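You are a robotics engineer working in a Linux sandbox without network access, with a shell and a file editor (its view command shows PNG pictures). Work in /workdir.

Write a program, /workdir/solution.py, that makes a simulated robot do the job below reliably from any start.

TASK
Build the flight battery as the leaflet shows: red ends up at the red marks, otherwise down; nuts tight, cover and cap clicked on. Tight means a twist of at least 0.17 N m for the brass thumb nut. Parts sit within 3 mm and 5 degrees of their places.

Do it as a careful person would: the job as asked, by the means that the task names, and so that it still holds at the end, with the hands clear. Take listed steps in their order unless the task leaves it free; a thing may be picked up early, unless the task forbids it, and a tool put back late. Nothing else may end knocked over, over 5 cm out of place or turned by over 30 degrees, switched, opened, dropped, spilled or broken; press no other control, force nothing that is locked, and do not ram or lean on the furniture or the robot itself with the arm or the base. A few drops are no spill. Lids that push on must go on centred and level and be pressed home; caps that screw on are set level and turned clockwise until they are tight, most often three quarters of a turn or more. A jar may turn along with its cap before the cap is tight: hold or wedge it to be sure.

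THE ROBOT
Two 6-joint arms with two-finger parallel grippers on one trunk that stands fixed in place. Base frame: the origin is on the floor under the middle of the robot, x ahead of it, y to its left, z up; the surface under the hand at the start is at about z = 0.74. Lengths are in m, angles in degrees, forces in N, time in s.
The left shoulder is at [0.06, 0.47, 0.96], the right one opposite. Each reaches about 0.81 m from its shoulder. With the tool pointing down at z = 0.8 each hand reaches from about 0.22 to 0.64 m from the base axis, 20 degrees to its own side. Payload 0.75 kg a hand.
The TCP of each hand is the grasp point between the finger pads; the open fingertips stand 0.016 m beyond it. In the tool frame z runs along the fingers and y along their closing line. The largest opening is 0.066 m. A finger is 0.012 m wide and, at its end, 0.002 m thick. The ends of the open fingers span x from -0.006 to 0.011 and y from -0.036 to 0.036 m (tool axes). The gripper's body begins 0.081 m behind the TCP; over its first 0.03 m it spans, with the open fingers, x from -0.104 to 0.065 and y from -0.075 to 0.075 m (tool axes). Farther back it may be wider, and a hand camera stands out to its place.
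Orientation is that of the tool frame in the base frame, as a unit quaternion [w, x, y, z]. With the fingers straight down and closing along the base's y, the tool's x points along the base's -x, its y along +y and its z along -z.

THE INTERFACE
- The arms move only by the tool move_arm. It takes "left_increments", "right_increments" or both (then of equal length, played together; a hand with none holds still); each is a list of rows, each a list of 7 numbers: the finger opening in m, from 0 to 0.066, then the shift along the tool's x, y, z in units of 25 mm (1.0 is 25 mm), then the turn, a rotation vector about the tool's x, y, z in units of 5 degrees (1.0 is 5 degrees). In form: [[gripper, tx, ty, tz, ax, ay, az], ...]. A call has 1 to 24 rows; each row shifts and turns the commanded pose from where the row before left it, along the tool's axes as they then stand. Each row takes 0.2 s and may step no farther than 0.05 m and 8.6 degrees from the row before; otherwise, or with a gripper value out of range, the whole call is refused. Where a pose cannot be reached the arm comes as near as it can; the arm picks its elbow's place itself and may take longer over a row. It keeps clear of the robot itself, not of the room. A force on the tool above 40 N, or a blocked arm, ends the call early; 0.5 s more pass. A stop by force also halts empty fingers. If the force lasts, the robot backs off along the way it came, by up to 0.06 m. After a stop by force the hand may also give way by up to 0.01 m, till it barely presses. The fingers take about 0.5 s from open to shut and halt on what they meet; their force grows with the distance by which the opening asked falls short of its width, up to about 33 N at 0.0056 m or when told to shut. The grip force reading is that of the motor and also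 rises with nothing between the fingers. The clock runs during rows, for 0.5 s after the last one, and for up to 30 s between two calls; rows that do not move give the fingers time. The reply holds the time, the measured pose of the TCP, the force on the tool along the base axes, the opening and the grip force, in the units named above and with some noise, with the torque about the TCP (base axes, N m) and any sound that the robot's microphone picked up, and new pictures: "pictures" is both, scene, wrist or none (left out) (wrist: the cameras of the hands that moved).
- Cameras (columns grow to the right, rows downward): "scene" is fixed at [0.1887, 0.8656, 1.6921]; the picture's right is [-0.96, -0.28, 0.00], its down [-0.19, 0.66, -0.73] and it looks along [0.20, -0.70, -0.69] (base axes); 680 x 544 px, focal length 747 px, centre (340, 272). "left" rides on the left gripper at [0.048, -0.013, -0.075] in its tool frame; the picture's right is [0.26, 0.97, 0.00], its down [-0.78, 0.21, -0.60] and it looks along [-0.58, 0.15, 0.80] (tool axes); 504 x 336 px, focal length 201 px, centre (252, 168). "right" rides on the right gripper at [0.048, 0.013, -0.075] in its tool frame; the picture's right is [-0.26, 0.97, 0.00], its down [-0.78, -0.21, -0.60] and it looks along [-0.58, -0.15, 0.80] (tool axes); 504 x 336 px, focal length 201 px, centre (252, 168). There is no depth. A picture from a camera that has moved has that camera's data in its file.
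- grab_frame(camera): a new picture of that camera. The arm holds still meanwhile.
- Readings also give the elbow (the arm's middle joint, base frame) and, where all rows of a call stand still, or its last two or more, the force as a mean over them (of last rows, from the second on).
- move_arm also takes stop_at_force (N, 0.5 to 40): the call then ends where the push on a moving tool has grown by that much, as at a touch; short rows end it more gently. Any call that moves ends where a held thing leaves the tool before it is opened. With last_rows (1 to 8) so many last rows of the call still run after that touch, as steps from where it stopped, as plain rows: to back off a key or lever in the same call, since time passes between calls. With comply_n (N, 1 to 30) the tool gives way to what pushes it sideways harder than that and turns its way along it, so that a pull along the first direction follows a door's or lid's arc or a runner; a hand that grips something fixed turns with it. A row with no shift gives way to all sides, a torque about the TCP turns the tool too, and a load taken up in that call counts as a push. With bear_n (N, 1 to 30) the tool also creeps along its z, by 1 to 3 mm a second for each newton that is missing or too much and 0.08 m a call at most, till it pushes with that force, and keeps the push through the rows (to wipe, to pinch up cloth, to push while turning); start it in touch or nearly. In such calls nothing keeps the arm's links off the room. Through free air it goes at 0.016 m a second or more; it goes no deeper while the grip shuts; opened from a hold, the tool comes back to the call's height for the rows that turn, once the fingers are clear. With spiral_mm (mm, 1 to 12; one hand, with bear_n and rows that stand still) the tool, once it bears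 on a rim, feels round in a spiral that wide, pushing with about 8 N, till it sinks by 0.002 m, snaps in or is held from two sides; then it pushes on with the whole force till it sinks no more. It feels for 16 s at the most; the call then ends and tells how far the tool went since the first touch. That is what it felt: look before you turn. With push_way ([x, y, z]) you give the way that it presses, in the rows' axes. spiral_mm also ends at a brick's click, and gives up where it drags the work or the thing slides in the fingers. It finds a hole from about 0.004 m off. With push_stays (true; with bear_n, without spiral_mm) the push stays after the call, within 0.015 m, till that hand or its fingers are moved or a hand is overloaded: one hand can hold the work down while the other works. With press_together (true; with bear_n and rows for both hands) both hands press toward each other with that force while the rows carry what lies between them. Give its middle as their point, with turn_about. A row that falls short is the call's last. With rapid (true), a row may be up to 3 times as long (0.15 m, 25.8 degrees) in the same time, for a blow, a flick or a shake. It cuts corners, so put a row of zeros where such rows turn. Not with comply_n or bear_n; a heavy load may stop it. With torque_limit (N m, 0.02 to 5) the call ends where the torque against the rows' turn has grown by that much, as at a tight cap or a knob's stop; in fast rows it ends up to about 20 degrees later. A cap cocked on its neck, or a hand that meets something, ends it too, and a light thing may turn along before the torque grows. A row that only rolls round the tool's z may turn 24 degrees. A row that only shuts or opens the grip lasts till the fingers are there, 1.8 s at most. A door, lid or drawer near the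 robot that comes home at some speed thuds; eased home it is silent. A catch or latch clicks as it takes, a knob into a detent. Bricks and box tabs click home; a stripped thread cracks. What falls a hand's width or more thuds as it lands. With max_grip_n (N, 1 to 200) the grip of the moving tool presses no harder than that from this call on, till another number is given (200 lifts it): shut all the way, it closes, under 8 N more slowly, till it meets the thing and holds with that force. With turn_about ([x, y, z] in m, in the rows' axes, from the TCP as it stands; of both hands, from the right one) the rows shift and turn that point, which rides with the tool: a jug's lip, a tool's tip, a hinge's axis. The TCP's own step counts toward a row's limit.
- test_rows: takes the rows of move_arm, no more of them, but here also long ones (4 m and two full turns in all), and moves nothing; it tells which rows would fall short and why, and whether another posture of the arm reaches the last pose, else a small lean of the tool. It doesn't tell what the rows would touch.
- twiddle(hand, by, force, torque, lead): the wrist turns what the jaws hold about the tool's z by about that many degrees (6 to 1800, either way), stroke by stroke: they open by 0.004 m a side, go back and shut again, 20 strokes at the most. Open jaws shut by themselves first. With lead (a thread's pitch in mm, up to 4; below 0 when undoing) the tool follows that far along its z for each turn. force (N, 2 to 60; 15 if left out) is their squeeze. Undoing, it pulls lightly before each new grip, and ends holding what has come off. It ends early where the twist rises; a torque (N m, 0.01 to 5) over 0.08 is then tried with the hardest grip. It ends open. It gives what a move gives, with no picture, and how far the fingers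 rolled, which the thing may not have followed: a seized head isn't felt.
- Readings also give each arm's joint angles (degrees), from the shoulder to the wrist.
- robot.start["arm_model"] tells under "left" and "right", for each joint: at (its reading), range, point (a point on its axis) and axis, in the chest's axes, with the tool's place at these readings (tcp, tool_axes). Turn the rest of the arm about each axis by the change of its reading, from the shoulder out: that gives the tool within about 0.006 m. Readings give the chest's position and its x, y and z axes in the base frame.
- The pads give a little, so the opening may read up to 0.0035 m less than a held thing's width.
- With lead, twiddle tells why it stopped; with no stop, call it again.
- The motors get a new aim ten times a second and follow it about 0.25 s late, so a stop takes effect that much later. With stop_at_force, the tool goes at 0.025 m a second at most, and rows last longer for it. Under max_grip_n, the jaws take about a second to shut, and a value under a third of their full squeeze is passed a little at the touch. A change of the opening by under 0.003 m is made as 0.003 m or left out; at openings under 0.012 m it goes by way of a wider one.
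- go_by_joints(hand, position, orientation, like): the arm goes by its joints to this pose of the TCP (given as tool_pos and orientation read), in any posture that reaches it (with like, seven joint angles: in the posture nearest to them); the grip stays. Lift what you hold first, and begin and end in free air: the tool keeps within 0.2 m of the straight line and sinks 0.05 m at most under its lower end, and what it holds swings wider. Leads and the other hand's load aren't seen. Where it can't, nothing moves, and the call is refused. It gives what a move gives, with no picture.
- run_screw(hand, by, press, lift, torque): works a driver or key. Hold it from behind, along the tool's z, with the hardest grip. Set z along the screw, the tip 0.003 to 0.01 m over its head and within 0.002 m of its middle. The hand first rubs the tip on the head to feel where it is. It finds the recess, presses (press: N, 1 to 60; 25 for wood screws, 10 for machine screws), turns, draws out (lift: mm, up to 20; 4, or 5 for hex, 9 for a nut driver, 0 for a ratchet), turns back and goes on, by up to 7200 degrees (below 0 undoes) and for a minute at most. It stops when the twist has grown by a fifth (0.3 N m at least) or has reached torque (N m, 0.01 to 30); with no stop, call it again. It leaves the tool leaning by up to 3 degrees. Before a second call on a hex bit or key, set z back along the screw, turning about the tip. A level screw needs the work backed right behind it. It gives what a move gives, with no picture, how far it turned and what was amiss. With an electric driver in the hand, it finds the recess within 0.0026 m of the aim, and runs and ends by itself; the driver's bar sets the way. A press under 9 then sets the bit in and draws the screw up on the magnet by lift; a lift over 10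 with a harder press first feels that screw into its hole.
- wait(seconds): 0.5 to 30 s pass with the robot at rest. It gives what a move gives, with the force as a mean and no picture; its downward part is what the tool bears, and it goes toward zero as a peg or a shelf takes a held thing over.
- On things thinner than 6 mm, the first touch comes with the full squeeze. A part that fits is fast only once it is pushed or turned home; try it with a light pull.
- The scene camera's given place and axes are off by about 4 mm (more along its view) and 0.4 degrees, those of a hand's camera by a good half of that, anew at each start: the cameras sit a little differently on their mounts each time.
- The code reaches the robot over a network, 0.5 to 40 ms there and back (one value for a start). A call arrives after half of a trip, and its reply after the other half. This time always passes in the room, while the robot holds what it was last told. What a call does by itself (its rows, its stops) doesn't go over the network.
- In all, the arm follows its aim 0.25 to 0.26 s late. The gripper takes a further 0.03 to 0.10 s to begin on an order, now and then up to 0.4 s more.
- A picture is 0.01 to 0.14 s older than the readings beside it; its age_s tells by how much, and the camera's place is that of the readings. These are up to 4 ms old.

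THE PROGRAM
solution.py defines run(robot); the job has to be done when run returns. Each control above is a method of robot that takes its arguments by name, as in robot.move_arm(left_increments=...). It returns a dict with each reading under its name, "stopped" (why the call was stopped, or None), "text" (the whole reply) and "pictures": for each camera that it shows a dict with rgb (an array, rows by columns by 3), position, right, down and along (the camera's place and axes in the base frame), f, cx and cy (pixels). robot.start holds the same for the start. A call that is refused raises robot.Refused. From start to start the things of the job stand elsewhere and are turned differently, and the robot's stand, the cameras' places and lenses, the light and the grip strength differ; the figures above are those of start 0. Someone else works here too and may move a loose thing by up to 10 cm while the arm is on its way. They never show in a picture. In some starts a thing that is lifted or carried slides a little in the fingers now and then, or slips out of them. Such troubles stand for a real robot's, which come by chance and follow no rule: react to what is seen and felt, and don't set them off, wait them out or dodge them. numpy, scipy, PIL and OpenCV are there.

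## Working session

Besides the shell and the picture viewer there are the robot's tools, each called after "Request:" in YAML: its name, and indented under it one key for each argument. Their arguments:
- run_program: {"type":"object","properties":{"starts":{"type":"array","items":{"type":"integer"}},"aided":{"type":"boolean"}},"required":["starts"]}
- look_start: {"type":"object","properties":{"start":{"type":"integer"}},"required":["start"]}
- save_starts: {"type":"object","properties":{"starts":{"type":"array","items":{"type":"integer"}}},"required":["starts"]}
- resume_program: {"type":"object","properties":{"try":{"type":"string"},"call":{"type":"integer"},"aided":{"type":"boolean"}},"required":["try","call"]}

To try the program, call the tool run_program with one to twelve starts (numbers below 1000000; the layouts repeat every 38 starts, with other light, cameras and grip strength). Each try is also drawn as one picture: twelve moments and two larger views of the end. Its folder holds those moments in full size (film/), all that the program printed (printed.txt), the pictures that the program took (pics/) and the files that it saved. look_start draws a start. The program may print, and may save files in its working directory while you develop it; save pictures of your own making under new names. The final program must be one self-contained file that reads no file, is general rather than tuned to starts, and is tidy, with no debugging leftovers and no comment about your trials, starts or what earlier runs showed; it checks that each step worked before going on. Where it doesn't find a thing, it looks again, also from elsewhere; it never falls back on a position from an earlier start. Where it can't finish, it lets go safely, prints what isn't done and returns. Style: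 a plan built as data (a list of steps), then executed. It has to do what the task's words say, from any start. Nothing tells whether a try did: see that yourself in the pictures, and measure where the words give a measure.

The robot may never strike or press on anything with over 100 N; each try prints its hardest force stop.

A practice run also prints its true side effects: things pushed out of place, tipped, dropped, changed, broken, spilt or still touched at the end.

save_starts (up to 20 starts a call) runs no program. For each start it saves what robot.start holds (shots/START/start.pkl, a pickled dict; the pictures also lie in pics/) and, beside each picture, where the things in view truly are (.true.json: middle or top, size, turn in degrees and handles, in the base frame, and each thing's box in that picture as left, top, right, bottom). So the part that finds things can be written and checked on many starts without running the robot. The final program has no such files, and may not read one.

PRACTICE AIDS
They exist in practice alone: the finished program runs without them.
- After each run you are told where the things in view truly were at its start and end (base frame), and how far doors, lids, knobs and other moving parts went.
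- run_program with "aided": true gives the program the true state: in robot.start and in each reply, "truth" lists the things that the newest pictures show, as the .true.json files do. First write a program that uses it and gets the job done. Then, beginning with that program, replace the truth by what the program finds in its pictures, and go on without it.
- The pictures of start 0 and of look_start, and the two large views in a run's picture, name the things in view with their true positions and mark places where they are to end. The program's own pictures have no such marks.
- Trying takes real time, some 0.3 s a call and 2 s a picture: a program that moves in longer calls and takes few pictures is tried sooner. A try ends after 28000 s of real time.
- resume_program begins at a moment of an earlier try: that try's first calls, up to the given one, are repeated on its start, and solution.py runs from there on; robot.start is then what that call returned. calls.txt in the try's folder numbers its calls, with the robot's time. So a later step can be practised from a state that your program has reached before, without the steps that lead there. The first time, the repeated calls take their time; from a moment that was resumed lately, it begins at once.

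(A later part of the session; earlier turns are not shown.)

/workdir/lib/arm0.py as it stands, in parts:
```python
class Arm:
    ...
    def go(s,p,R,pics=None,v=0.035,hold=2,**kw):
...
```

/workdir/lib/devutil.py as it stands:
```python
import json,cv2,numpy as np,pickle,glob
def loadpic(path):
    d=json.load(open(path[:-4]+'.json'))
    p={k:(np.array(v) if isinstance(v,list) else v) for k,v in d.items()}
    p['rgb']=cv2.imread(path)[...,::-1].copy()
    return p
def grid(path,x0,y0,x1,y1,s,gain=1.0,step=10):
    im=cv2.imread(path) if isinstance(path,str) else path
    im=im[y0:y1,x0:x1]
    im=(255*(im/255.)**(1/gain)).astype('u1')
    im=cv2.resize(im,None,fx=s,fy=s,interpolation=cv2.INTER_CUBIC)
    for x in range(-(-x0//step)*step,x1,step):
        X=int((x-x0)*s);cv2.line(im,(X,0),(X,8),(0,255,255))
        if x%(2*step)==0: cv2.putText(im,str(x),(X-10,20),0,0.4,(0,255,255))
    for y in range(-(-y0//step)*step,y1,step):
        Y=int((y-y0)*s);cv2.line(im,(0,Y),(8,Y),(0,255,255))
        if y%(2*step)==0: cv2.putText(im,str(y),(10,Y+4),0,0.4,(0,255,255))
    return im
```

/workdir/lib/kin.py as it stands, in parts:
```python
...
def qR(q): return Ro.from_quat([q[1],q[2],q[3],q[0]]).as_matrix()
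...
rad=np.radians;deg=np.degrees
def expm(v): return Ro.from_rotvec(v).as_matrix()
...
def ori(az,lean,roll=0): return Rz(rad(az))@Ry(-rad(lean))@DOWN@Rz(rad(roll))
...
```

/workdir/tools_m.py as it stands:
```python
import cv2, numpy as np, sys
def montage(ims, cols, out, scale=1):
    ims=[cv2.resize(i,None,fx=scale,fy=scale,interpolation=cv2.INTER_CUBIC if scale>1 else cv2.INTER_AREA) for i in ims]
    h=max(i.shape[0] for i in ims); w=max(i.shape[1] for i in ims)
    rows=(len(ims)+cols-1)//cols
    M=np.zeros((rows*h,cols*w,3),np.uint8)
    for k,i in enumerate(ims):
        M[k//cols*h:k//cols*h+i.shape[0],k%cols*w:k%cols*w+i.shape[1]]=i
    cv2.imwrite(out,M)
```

View /workdir/v/a.png

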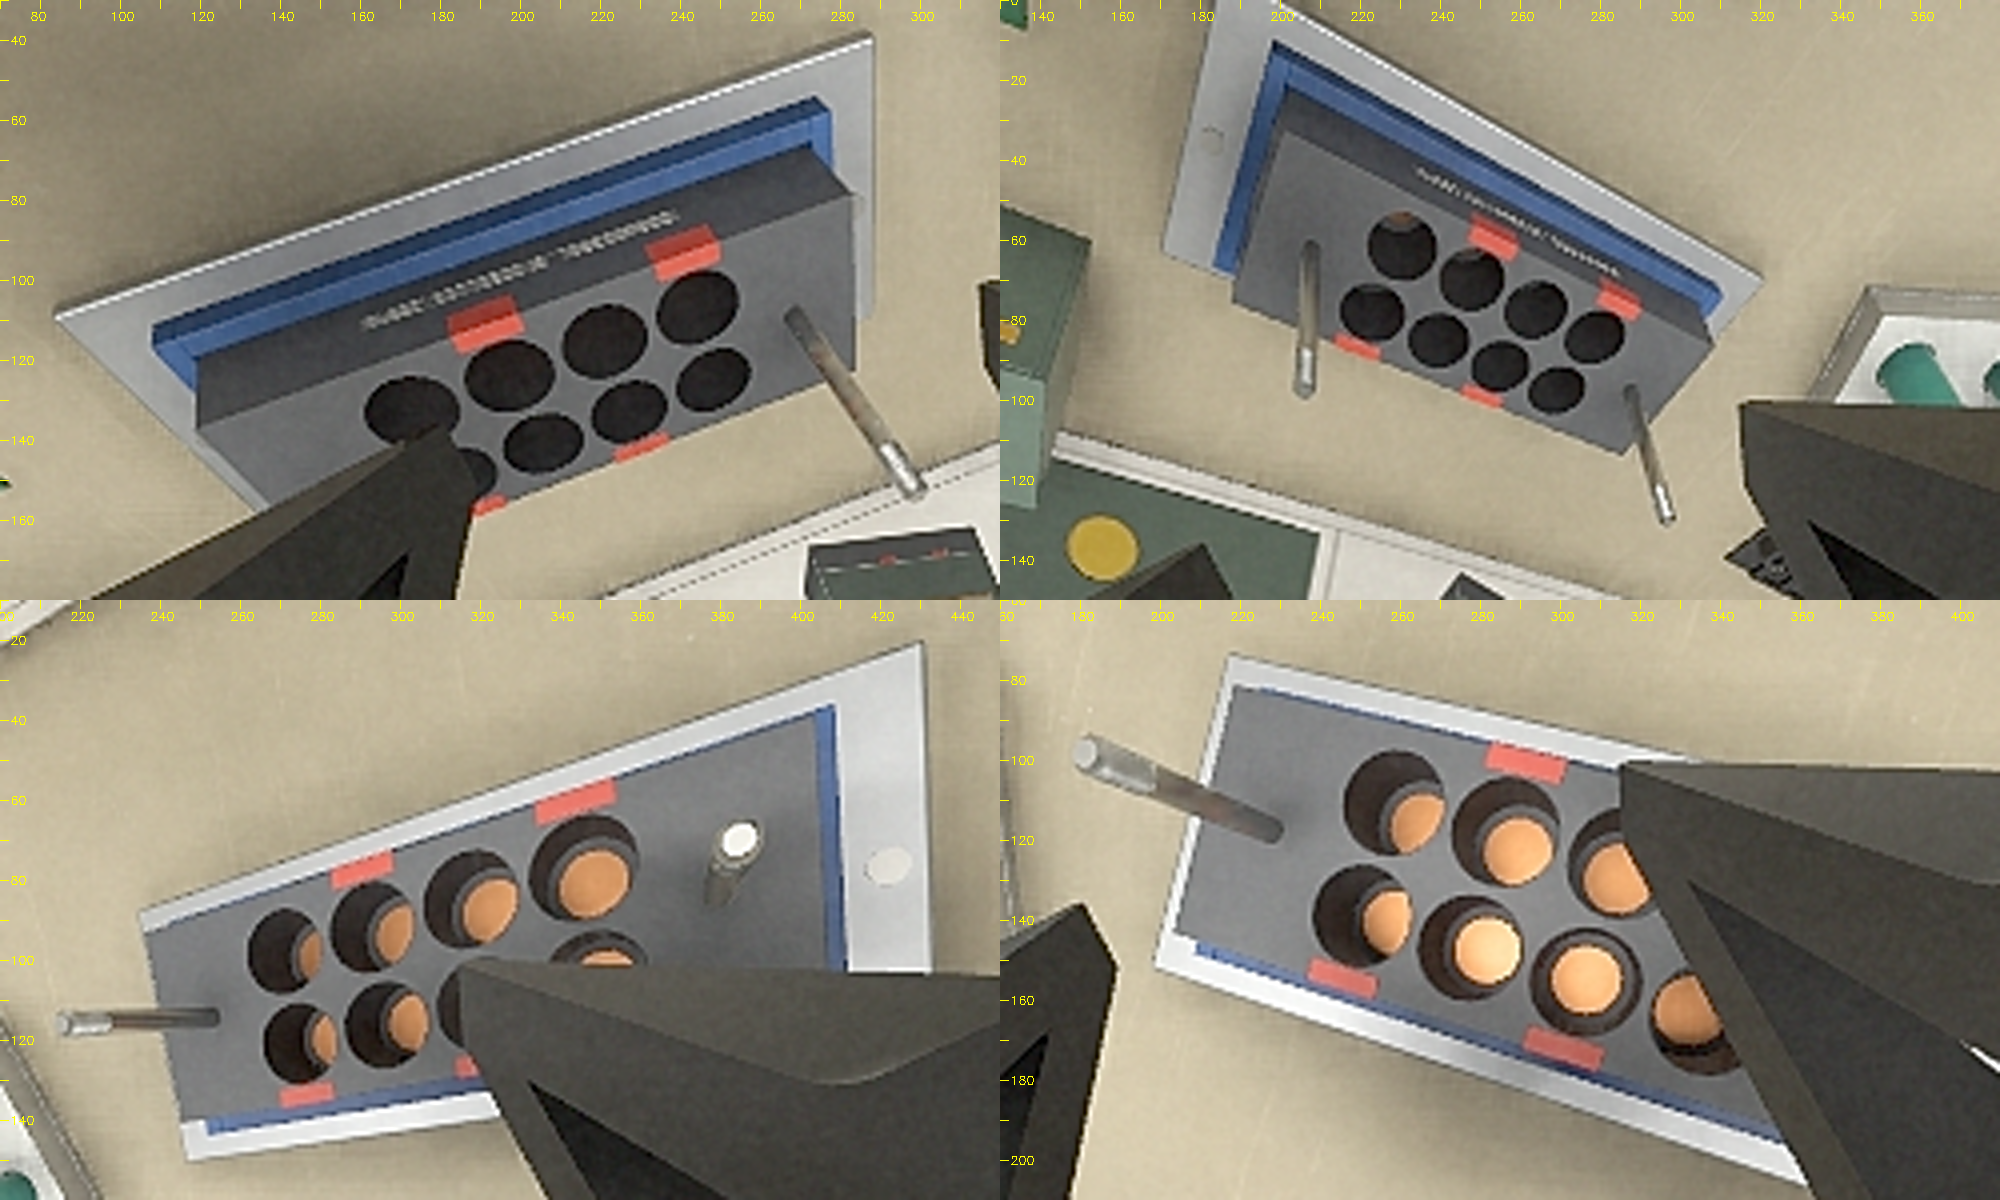

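```bash
cd /workdir; cat > t1.py <<'E'
import sys;sys.path.insert(0,'lib')
from devutil import *
from kin import *
from scipy.optimize import least_squares
np.set_printoptions(precision=2,suppress=True,linewidth=200)
b='runs/005_start0/pics/'
names='px py pz nx ny nz hz pitchx pitchy sy sz'.split()
x0=np.array([40,105,4,35,87,14,35,12,12,63,100.])
def pts(v):
    d=dict(zip(names,v));P={}
    for n,(sx,sy) in dict(FR=(-1,-1),FL=(-1,1),BL=(1,1),BR=(1,-1)).items():
        P['p'+n]=(sx*d['px'],sy*d['py'],d['pz']);P['n'+n]=(sx*d['nx'],sy*d['ny'],d['nz']);P['h'+n]=(sx*29,sy*81,d['hz']);P['nb'+n]=(sx*d['nx'],sy*d['ny'],d['pz'])
    for i in range(4):
        P['f%d'%i]=(-d['pitchx'],(2*i-3)*d['pitchy'],d['hz']);P['b%d'%i]=(d['pitchx'],(2*i-3)*d['pitchy'],d['hz'])
    for n,s in (('R',-1),('L',1)):
        P['s'+n]=(0,s*d['sy'],d['hz']);P['t'+n]=(0,s*d['sy'],d['sz'])
    return P
obs=[('018_right',(70,30),(0,0),dict(pFR=(55,315),pFL=(873,38),nFR=(155,343),nFL=(830,110),nbFL=(818,97),hFR=(197,428),hFL=(855,195),hBL=(855,370),f0=(412,410),f1=(509,375),f2=(605,342),f3=(698,307),b1=(544,442),b2=(629,411),b3=(713,379),sL=(793,313),tL=(918,490))),
('001_right',(130,0),(1000,0),dict(pFL=(1763,280),pBR=(1162,250),nFR=(1273,53),nFL=(1722,297),hFR=(1282,130),hFL=(1713,343),hBL=(1622,455),hBR=(1232,300),f0=(1402,246),f1=(1472,279),f2=(1535,309),f3=(1594,336),b0=(1371,312),b1=(1438,340),b2=(1500,366),b3=(1556,390),sR=(1311,247),tR=(1305,388),sL=(1631,389),tL=(1668,518))),
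('011_right',(200,10),(0,600),dict(pBR=(922,642),pBL=(139,914),pFL=(187,1160),hBR=(813,712),hBL=(145,933),hFL=(182,1122),nBR=(834,705),b0=(584,868),b1=(471,898),b2=(372,927),b3=(284,951),f3=(300,1043),f2=(387,1025),tR=(740,839),sL=(215,1017),tL=(64,1024))),
('013_right',(160,60),(1000,600),dict(pBL=(1230,654),pFL=(1156,967),hBL=(1233,686),hFL=(1175,932),b3=(1395,803),b2=(1505,831),f3=(1363,915),f2=(1471,947),f1=(1586,981),sL=(1277,830),tL=(1087,751)))]
cams=[loadpic(b+o[0]+'.png') for o in obs]
H=np.array([0.567,-0.015,0.74])
def res(x):
    P=pts(x[:len(names)]);r=[(x[2]-4)*0.1]
    for k,(n,o,m,d) in enumerate(obs):
        c=cams[k];e=x[len(names)+6*k:][:6]
        R=expm(rad(e[3:]))@np.array([c['right'],c['down'],c['along']]).T
        for a,uv in d.items():
            q=R.T@(np.array(P[a])/1000+H-c['position']-e[:3]/1000)
            r+=list(q[:2]/q[2]*c['f']+[c['cx'],c['cy']]-(np.array(o)+(np.array(uv)-m)/4))
    return np.array(r)
s=least_squares(res,np.r_[x0,np.zeros(24)],loss='soft_l1')
print(dict(zip(names,s.x.round(2))),res(s.x).std());print(s.x[len(names):].reshape(-1,6))
E
python3 t1.py; python3 -c "
import sys;sys.path.insert(0,'lib')
from devutil import *
from tools_m import *
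b='runs/005_start0/pics/'
montage([grid(b+'006_right.png',0,80,504,336,3.5,2.2),grid(b+'041_left.png',0,80,504,336,3.5,2.2)],1,'v/a.png')
"
```

```text
{'px': np.float64(44.18), 'py': np.float64(104.72), 'pz': np.float64(4.0), 'nx': np.float64(35.09), 'ny': np.float64(87.81), 'nz': np.float64(13.22), 'hz': np.float64(40.21), 'pitchx': np.float64(12.6), 'pitchy': np.float64(12.58), 'sy': np.float64(63.26), 'sz': np.float64(109.41)} 0.25755195044955576
[[-10.55  16.08   1.86   0.88  -1.92   2.97]
 [ -8.6   18.59   2.78   0.69  -1.52   2.7 ]
 [-15.02  19.56   2.83  -0.13  -2.11   2.26]
 [-15.99  17.13   1.56   0.32  -2.31   2.18]]
```

View /workdir/v/a.png

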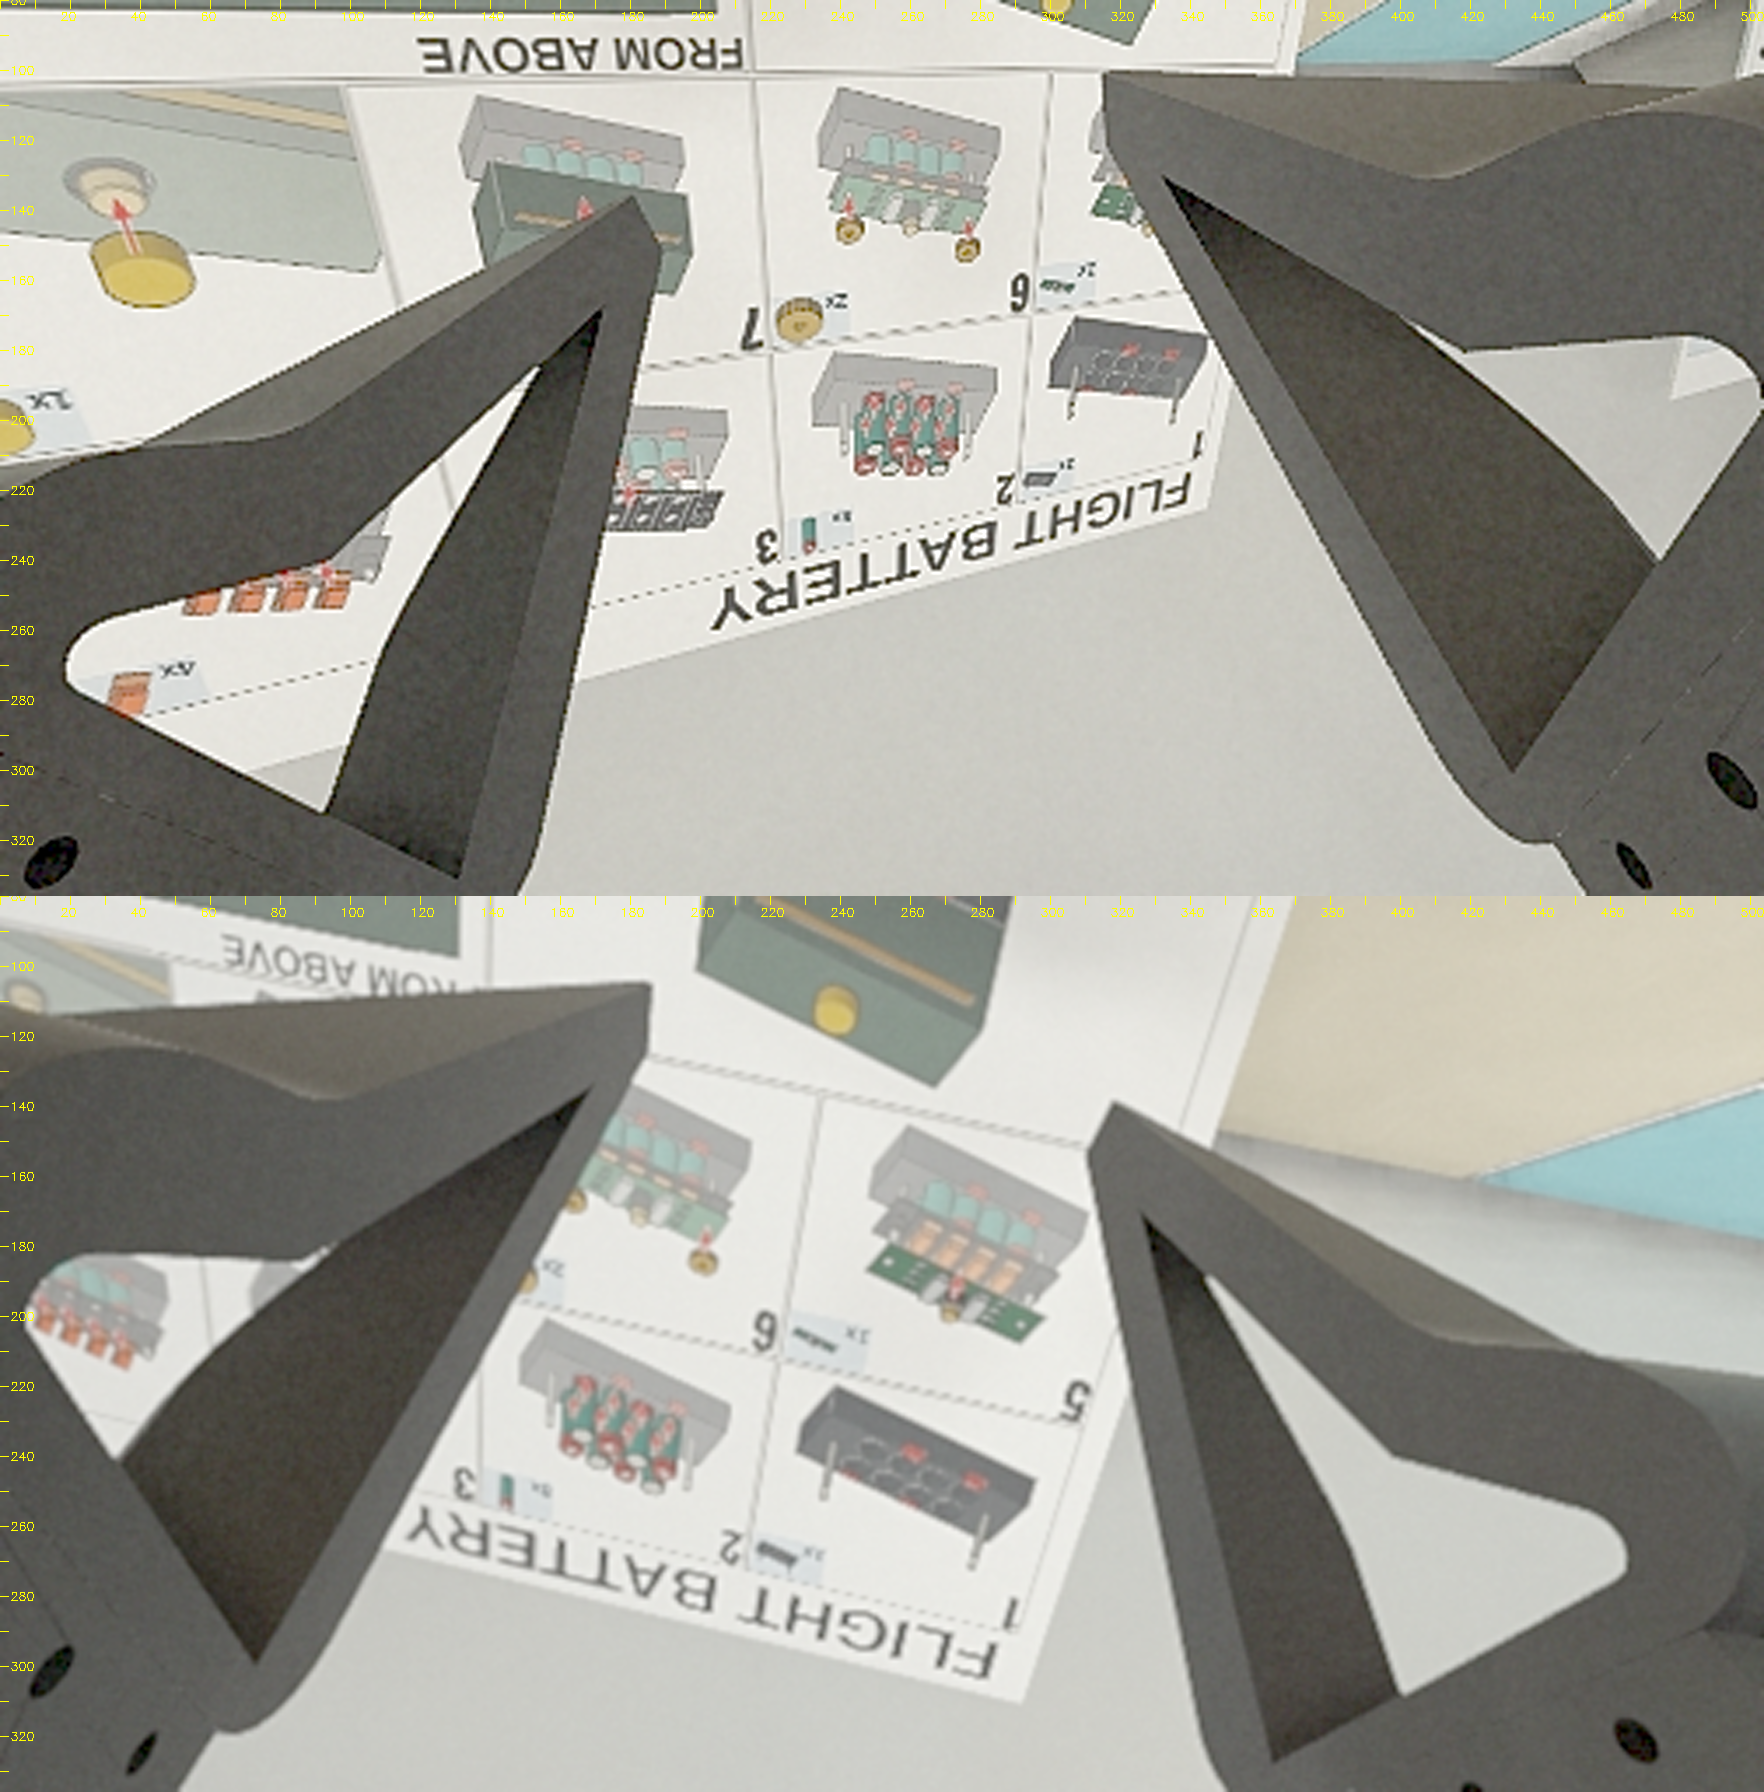

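```bash
cd /workdir; cat > t2.py <<'E'
import sys;sys.path.insert(0,'lib')
from devutil import *
from kin import *
np.set_printoptions(precision=4,suppress=True,linewidth=200)
for n in (0,1,2):
  st=pickle.load(open(f'shots/{n}/start.pkl','rb'))
  for s in ('right','left'):
    c=st['pictures'][s];R=qR(st[s+'_orientation']);p=np.array(st[s+'_tool_pos'])
    C=R.T@(c['position']-p);Rc=R.T@np.array([c['right'],c['down'],c['along']]).T
    print(s,C,Rc.T.ravel())
st=pickle.load(open(f'shots/0/start.pkl','rb'))
for s,oy,P in (('right',0,dict(A=[(632,197),(1104,72)],B=[(660,243),(1108,147)],D=[(603,308),(1163,175)],E=[(460,878),(1515,770)],F=[(328,560),(1465,352)],G=[(285,432),(1440,178)],H=[(52,862),(1732,780)],C=[(535,860),(1450,770)])),
  ('left',896,dict(A=[(651,984),(1115,1101)],B=[(649,1052),(1089,1152)],D=[(588,1088),(1142,1212)],E=[(258,1662),(1274,1760)],F=[(300,1260),(1392,1455)],G=[(335,1100),(1440,1338)],H=[(52,1672),(1636,1742)]))):
    c=st['pictures'][s];R=qR(st[s+'_orientation']);p=np.array(st[s+'_tool_pos'])
    C=R.T@(c['position']-p);Rc=R.T@np.array([c['right'],c['down'],c['along']]).T
    for k,(a,b) in P.items():
        ra,rb=[Rc@np.array([(u/3.5-252)/201.2,((v-oy)/3.5+80-168)/201.2,1]) for u,v in (a,b)]
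        M=np.array([1,-1,1])
        t=np.linalg.lstsq(np.c_[ra*M,-rb],C-C*M,rcond=None)[0]
        print(s,k,((C+ra*t[0])*1000).round(1),((C+rb*t[1])*1000).round(1))
E
python3 t2.py
cat > ex.py <<'E'
import pickle
def run(robot):
    np.set_printoptions(precision=2,suppress=True,linewidth=200)
    R=Arm(robot,'right');L=Arm(robot,'left')
    R.go([0.40,-0.05,0.92],ori(0,0),'wrist')
    L.go([0.33,0.25,0.97],ori(-70,40),None)
    L.go([0.36,0.10,0.99],ori(-75,55),'both')
    for g in (0.045,0.021,0.0):
        R.g=g;R.go([0.40,-0.05,0.92],ori(0,0),'wrist',hold=4);robot.grab_frame(camera='left')
    L.g=0.0
    L.go([0.33,0.20,0.99],ori(-75,55),'wrist')
    R.g=0.066
    R.go([0.40,-0.05,0.92],ori(0,0,-100),'wrist');robot.grab_frame(camera='left')
    R.g=0.02
    R.go([0.40,-0.05,0.92],ori(0,0,100),'wrist');robot.grab_frame(camera='left')
    L.g=0.066
    L.go([0.35,0.25,0.97],ori(-40,10),None)
    L.go([0.48,0.09,0.89],ori(-45,15),'wrist')
    R.g=0.03
    R.go([0.50,-0.13,0.9],ori(38,30),'wrist')
    for i in range(8):
        o=robot.grab_frame(camera='right');print(o.keys() if i==0 else '',o.get('time_s'),o.get('right_tool_pos'),o.get('right_joint angles'),o.get('right_force'))
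    for i in range(6):
        o=robot.wait(seconds=0.5);print(o.get('time_s'),o.get('right_tool_pos'),o.get('right_joint angles'),o.get('right_force'))
    for i in range(8):
        o=robot.move_arm(right_increments=[[0.03,0,0,0,0,0,0]]);print(o.get('time_s'),o.get('right_tool_pos'),o.get('right_joint angles'),o.get('right_force'))
    R.g=0.05
    R.go([0.585,-0.105,0.88],ori(38,35),'wrist')
    R.go([0.587,-0.102,0.83],ori(38,35),'both');robot.grab_frame(camera='left')
E
cat lib/kin.py lib/arm0.py ex.py > solution.py
```

```text
right [ 0.0461  0.0116 -0.075 ] [-0.2563  0.9666  0.0001 -0.7759 -0.2057 -0.5964 -0.5765 -0.153   0.8027]
left [ 0.0486 -0.0125 -0.0752] [ 0.2556  0.9668  0.0006 -0.7758  0.2054 -0.5967 -0.577   0.1521  0.8025]
right [ 0.0484  0.0134 -0.0747] [-0.2578  0.9662 -0.0018 -0.7756 -0.208  -0.5959 -0.5761 -0.1523  0.803 ]
left [ 0.0471 -0.0134 -0.0757] [ 0.2565  0.9665 -0.0005 -0.776   0.2056 -0.5963 -0.5763  0.1533  0.8027]
right [ 0.0481  0.0137 -0.0749] [-0.2557  0.9668 -0.0012 -0.776  -0.2061 -0.596  -0.5764 -0.1515  0.8029]
left [ 0.0474 -0.0134 -0.0756] [ 0.256   0.9667  0.0005 -0.7751  0.2056 -0.5974 -0.5776  0.1525  0.8019]
right A [ 14.4 -28.9   3.3] [15.  28.9  3.6]
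right B [  7.4 -28.5   3.4] [ 6.3 28.5  2.8]
right D [  9.  -30.3 -12.2] [  9.5  30.3 -11.9]
right E [ -9.9 -36.3 -57.9] [ -9.7  36.3 -57.5]
right F [ 15.5 -34.7 -47.3] [ 15.7  34.7 -47.1]
right G [ 23.5 -34.5 -43.1] [ 23.8  34.5 -42.9]
right H [ 23.2 -26.  -66.3] [ 22.8  26.2 -68.3]
right C [-17.3 -35.7 -54.9] [-17.2  35.7 -54.8]
left A [  8.5 -34.5  19.6] [ 8.3 34.5 19.5]
left B [ -0.5 -33.6  17.3] [-0.  33.6 17.5]
left D [  1.1 -36.9   1.7] [ 1.1 36.9  1.7]
left E [-17.7 -41.5 -54.2] [-17.7  41.5 -54.2]
left F [  9.9 -41.3 -40.8] [  9.8  41.3 -40.9]
left G [ 21.  -38.9 -37.9] [ 20.6  38.8 -38.2]
left H [ 19.8 -30.1 -66.8] [ 20.4  29.8 -64.3]
```

Request:
run_program:
  starts: [0]

```text
start 0: the program ran to its end; ended at 60 s after 44 calls; force stops 0; side effects: none; picture: runs/007_start0/film.png
truly, at the start (base frame, m): round cell middle [0.47, 0.285, 0.781], turned 112.0 degrees; round cell middle [0.517, 0.304, 0.781], turned 112.0 degrees; round cell middle [0.489, 0.239, 0.781], turned 112.0 degrees; round cell middle [0.536, 0.257, 0.781], turned 112.0 degrees; round cell middle [0.508, 0.192, 0.781], turned 112.0 degrees; round cell middle [0.554, 0.211, 0.781], turned 112.0 degrees; round cell middle [0.527, 0.146, 0.781], turned 112.0 degrees; round cell middle [0.573, 0.165, 0.781], turned 112.0 degrees; link frame middle [0.654, 0.259, 0.748], turned -97.0 degrees; copper link middle [0.441, -0.114, 0.746], turned -103.0 degrees; copper link middle [0.456, -0.213, 0.746], turned -78.0 degrees; copper link middle [0.357, -0.18, 0.746], turned -128.0 degrees; copper link middle [0.404, -0.354, 0.746], turned -99.0 degrees; balance board middle [0.557, -0.256, 0.756], turned -85.0 degrees; brass thumb nut middle [0.487,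 -0.383, 0.747], turned -71.0 degrees; brass thumb nut middle [0.612, -0.416, 0.747], turned -109.0 degrees
truly, at the end (base frame, m): round cell middle [0.47, 0.285, 0.781], turned 112.0 degrees; round cell middle [0.517, 0.304, 0.781], turned 112.0 degrees; round cell middle [0.489, 0.239, 0.781], turned 112.0 degrees; round cell middle [0.536, 0.257, 0.781], turned 112.0 degrees; round cell middle [0.508, 0.192, 0.781], turned 112.0 degrees; round cell middle [0.554, 0.211, 0.781], turned 112.0 degrees; round cell middle [0.527, 0.146, 0.781], turned 112.0 degrees; round cell middle [0.573, 0.165, 0.781], turned 112.0 degrees; link frame middle [0.654, 0.259, 0.748], turned -97.0 degrees; copper link middle [0.441, -0.114, 0.746], turned -103.0 degrees; copper link middle [0.404, -0.354, 0.746], turned -99.0 degrees; balance board middle [0.557, -0.256, 0.756], turned -85.0 degrees; brass thumb nut middle [0.487, -0.383, 0.747], turned -71.0 degrees; battery cover middle [0.659, -0.237, 0.78], turned -89.0 degrees; battery base middle [0.575, -0.03, 0.799], turned -90.0 degrees; cell holder middle [0.522, 0.225, 0.751], turned -68.0 degrees
 [ 0.2  0.4 -0.3] [0.19 0.31 0.18] None t 29.9 real 3.78 [-1.5, -1.8, -0.8] [ 50.9  41.2  53.9   0.3  84.9 150.6] [-0.11  0.22 -0.42  0.3   0.19 -0.41]
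left cmd [0.35 0.25 0.97] err [-0.8  5.5 -6.3] [ 1.41 -0.03  0.32] None t 34.8 real 1.73 [-5.3, 5.8, -2.4] [ 36.9  -2.5 112.3  -0.7  61.1  -2.7] [ 0.01  0.25  0.94 -1.32 -0.3   0.66]
left cmd [0.48 0.09 0.89] err [  0.1   7.9 -11.2] [1.91 0.16 0.15] None t 37.5 real 1.76 [-9.4, 7.7, 0.9] [41.7 37.1 70.4 -0.5 59.  -3.3] [-0.15  0.57  0.93 -1.45 -0.03  0.23]
right cmd [ 0.5  -0.13  0.9 ] err [-2.3  2.7 -9.3] [ 0.06  1.24 -0.05] None t 45.1 real 4.21 [6.5, 5.7, -3.5] [37.8 27.3 89.2  1.4 34.5 -1. ] [ 0.17  1.12 -0.28  1.07  0.16 -0.4 ]
dict_keys(['stopped', 'text', 'taken', 'pictures']) None None None None
 None None None None
 None None None None
 None None None None
 None None None None
 None None None None
 None None None None
 None None None None
46.2 [0.4978, -0.1273, 0.8908] [37.8, 27.3, 0.0, 89.2, 1.4, 34.5, -1.0] [5.6, 5.5, -3.0]
47.2 [0.4978, -0.1274, 0.891] [37.8, 27.3, 0.0, 89.2, 1.4, 34.5, -1.0] [5.6, 4.9, -3.0]
48.2 [0.4978, -0.1275, 0.8911] [37.8, 27.2, 0.0, 89.2, 1.4, 34.5, -1.0] [5.6, 4.3, -2.6]
49.2 [0.4979, -0.1278, 0.8914] [37.7, 27.2, 0.0, 89.2, 1.4, 34.5, -1.0] [4.7, 5.0, -3.5]
50.2 [0.4979, -0.1279, 0.8915] [37.7, 27.2, 0.0, 89.2, 1.4, 34.5, -1.0] [5.3, 5.5, -3.1]
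51.2 [0.498, -0.128, 0.8916] [37.7, 27.2, 0.0, 89.3, 1.4, 34.5, -1.0] [4.8, 4.0, -2.8]
52.0 [0.498, -0.128, 0.8917] [37.7, 27.2, 0.0, 89.3, 1.4, 34.5, -1.0] [3.9, 4.0, -2.6]
52.7 [0.498, -0.128, 0.8918] [37.7, 27.1, 0.0, 89.3, 1.4, 34.5, -1.0] [3.9, 4.4, -2.2]
53.4 [0.498, -0.1281, 0.8919] [37.7, 27.1, 0.0, 89.3, 1.4, 34.5, -1.0] [4.5, 3.8, -2.5]
54.1 [0.4978, -0.1278, 0.8918] [37.7, 27.1, 0.0, 89.3, 1.4, 34.5, -1.0] [4.1, 4.6, -3.3]
54.8 [0.4978, -0.1278, 0.8919] [37.7, 27.1, 0.0, 89.3, 1.4, 34.5, -1.0] [3.9, 3.8, -3.5]
55.5 [0.4978, -0.1279, 0.892] [37.7, 27.1, 0.0, 89.3, 1.4, 34.5, -1.0] [4.2, 3.6, -2.7]
56.2 [0.4979, -0.1279, 0.8921] [37.7, 27.1, 0.0, 89.3, 1.4, 34.5, -1.0] [4.6, 3.7, -1.8]
56.9 [0.4979, -0.1279, 0.8922] [37.7, 27.1, 0.0, 89.3, 1.4, 34.5, -1.0] [3.8, 4.2, -2.7]
right cmd [ 0.58 -0.1   0.88] err [-2.2  3.4 -2.2] [0.07 0.57 0.02] None t 58.8 real 1.0 [-8.9, -5.4, 0.9] [34.4 41.7 68.1  4.2 35.8 -6.3] [ 0.29  0.32 -0.43  0.33  0.58  0.05]
right cmd [ 0.59 -0.1   0.83] err [0.  3.2 5.5] [ 0.63  0.15 -0.11] None t 60.2 real 1.18 [0.9, 1.0, 2.7] [34.4 46.1 68.8  5.1 30.  -7. ] [ 0.14 -0.26 -0.59  0.73  0.62 -0.12]
```

```bash
cd /workdir; d=$(ls -d runs/* | tail -1); echo $d; sed -n 11,22p $d/printed.txt | cut -c1-500;  python3 -c "
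from tools_m import *
import glob
f=sorted(glob.glob('$d/pics/*.png'))[3:]
f=[i for i in f if 'scene' not in i]
print([i[-13:-4] for i in f])
f=f[:15]+f[-5:]
ims=[cv2.putText(cv2.imread(i),i[-13:-4],(5,20),0,0.6,(0,255,255),2) for i in f]
montage(ims,4,'v/a.png')"
```

```text
runs/007_start0
left cmd [0.48 0.09 0.89] err [  0.1   7.9 -11.2] [1.91 0.16 0.15] None t 37.5 real 1.76 [-9.4, 7.7, 0.9] [41.7 37.1 70.4 -0.5 59.  -3.3] [-0.15  0.57  0.93 -1.45 -0.03  0.23]
right cmd [ 0.5  -0.13  0.9 ] err [-2.3  2.7 -9.3] [ 0.06  1.24 -0.05] None t 45.1 real 4.21 [6.5, 5.7, -3.5] [37.8 27.3 89.2  1.4 34.5 -1. ] [ 0.17  1.12 -0.28  1.07  0.16 -0.4 ]
dict_keys(['stopped', 'text', 'taken', 'pictures']) None None None None
 None None None None
 None None None None
 None None None None
 None None None None
 None None None None
 None None None None
 None None None None
46.2 [0.4978, -0.1273, 0.8908] [37.8, 27.3, 0.0, 89.2, 1.4, 34.5, -1.0] [5.6, 5.5, -3.0]
47.2 [0.4978, -0.1274, 0.891] [37.8, 27.3, 0.0, 89.2, 1.4, 34.5, -1.0] [5.6, 4.9, -3.0]
['001_right', '/004_left', '005_right', '/006_left', '007_right', '/008_left', '009_right', '/011_left', '/012_left', '013_right', '/015_left', '018_right', '/019_left', '/022_left', '025_right', '026_right', '027_right', '028_right', '029_right', '030_right', '031_right', '032_right', '033_right', '050_right', '052_right', '/053_left']
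```

View /workdir/v/a.png

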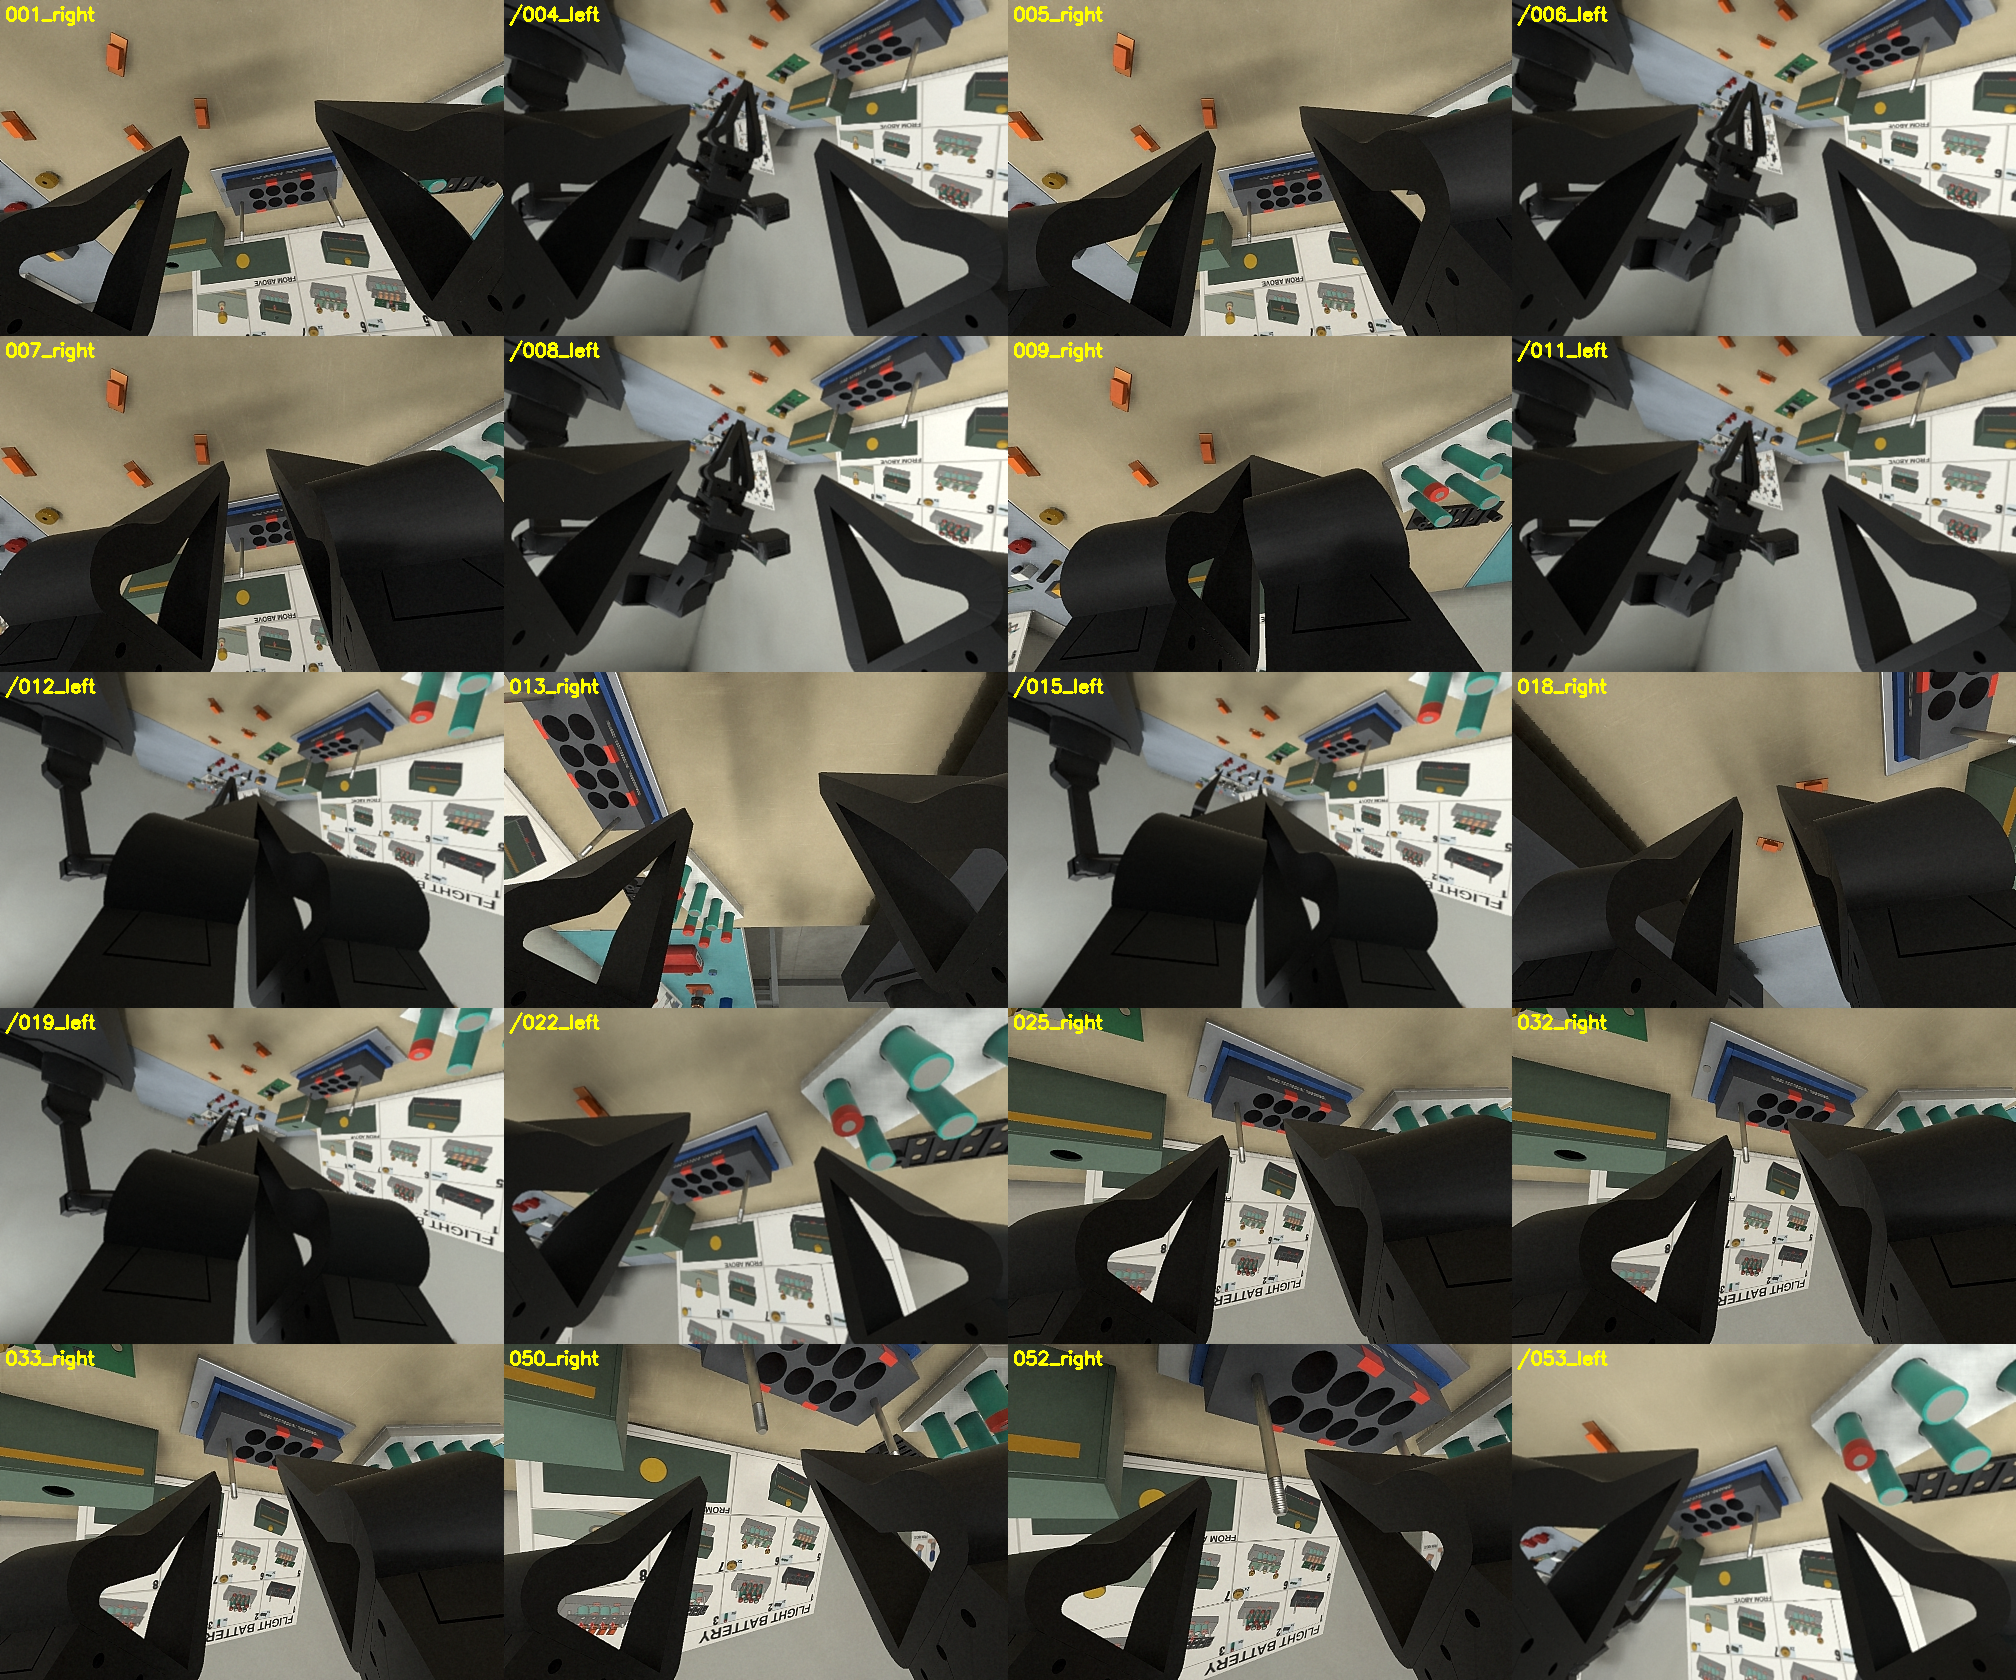

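```bash
cd /workdir; cat > t2.py <<'E'
import sys;sys.path.insert(0,'lib')
from devutil import *
from kin import *
from tools_m import *
np.set_printoptions(precision=1,suppress=True,linewidth=200)
ims=[]
for n in range(8):
  st=pickle.load(open(f'shots/{n}/start.pkl','rb'))
  for s in ('right',):
    c=st['pictures'][s];R=qR(st[s+'_orientation']);p=np.array(st[s+'_tool_pos'])
    C=R.T@(c['position']-p)
    print(n,s,C*1000)
    ims.append(grid(c['rgb'][...,::-1],160,85,340,175,2.7,1.8))
montage(ims,4,'v/a.png')
E
python3 t2.py
cat > ex.py <<'E'
import pickle
def run(robot):
    np.set_printoptions(precision=2,suppress=True,linewidth=200)
    R=Arm(robot,'right');L=Arm(robot,'left')
    R.cp=np.array([0.587,-0.102,0.83]);R.cR=ori(38,35);R.g=0.05
    def tr(o):
        if o: print('   ',o['right_grip_width'],o['right_finger_force'],[t for t in o.get('truth',[]) if t['name'] in('battery base',)])
    tr(R.go([0.590,-0.098,0.825],ori(38,35),'wrist'))
    R.g=0
    tr(R.go([0.590,-0.098,0.825],ori(38,35),'wrist',hold=6))
    for dz in (0.01,0.02,0.03,0.04,0.05):
        tr(R.go([0.590,-0.098,0.825+dz],ori(38,35),'wrist'))
    tr(R.go([0.590,-0.098,0.825],ori(38,35),'wrist'))
    for d in (0.004,0.008,0.012,0.016):
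        tr(R.go([0.590+d*0.6,-0.098-d*0.8,0.825],ori(38,35),'wrist'))
    robot.grab_frame(camera='left')
E
cat lib/kin.py lib/arm0.py ex.py > solution.py
```

```text
0 right [ 46.1  11.6 -75. ]
1 right [ 48.4  13.4 -74.7]
2 right [ 48.1  13.7 -74.9]
3 right [ 48.6  12.9 -75.1]
4 right [ 47.8  13.5 -75. ]
5 right [ 48.1  13.7 -74.9]
6 right [ 48.9  12.9 -74.5]
7 right [ 47.7  14.1 -74.6]
```

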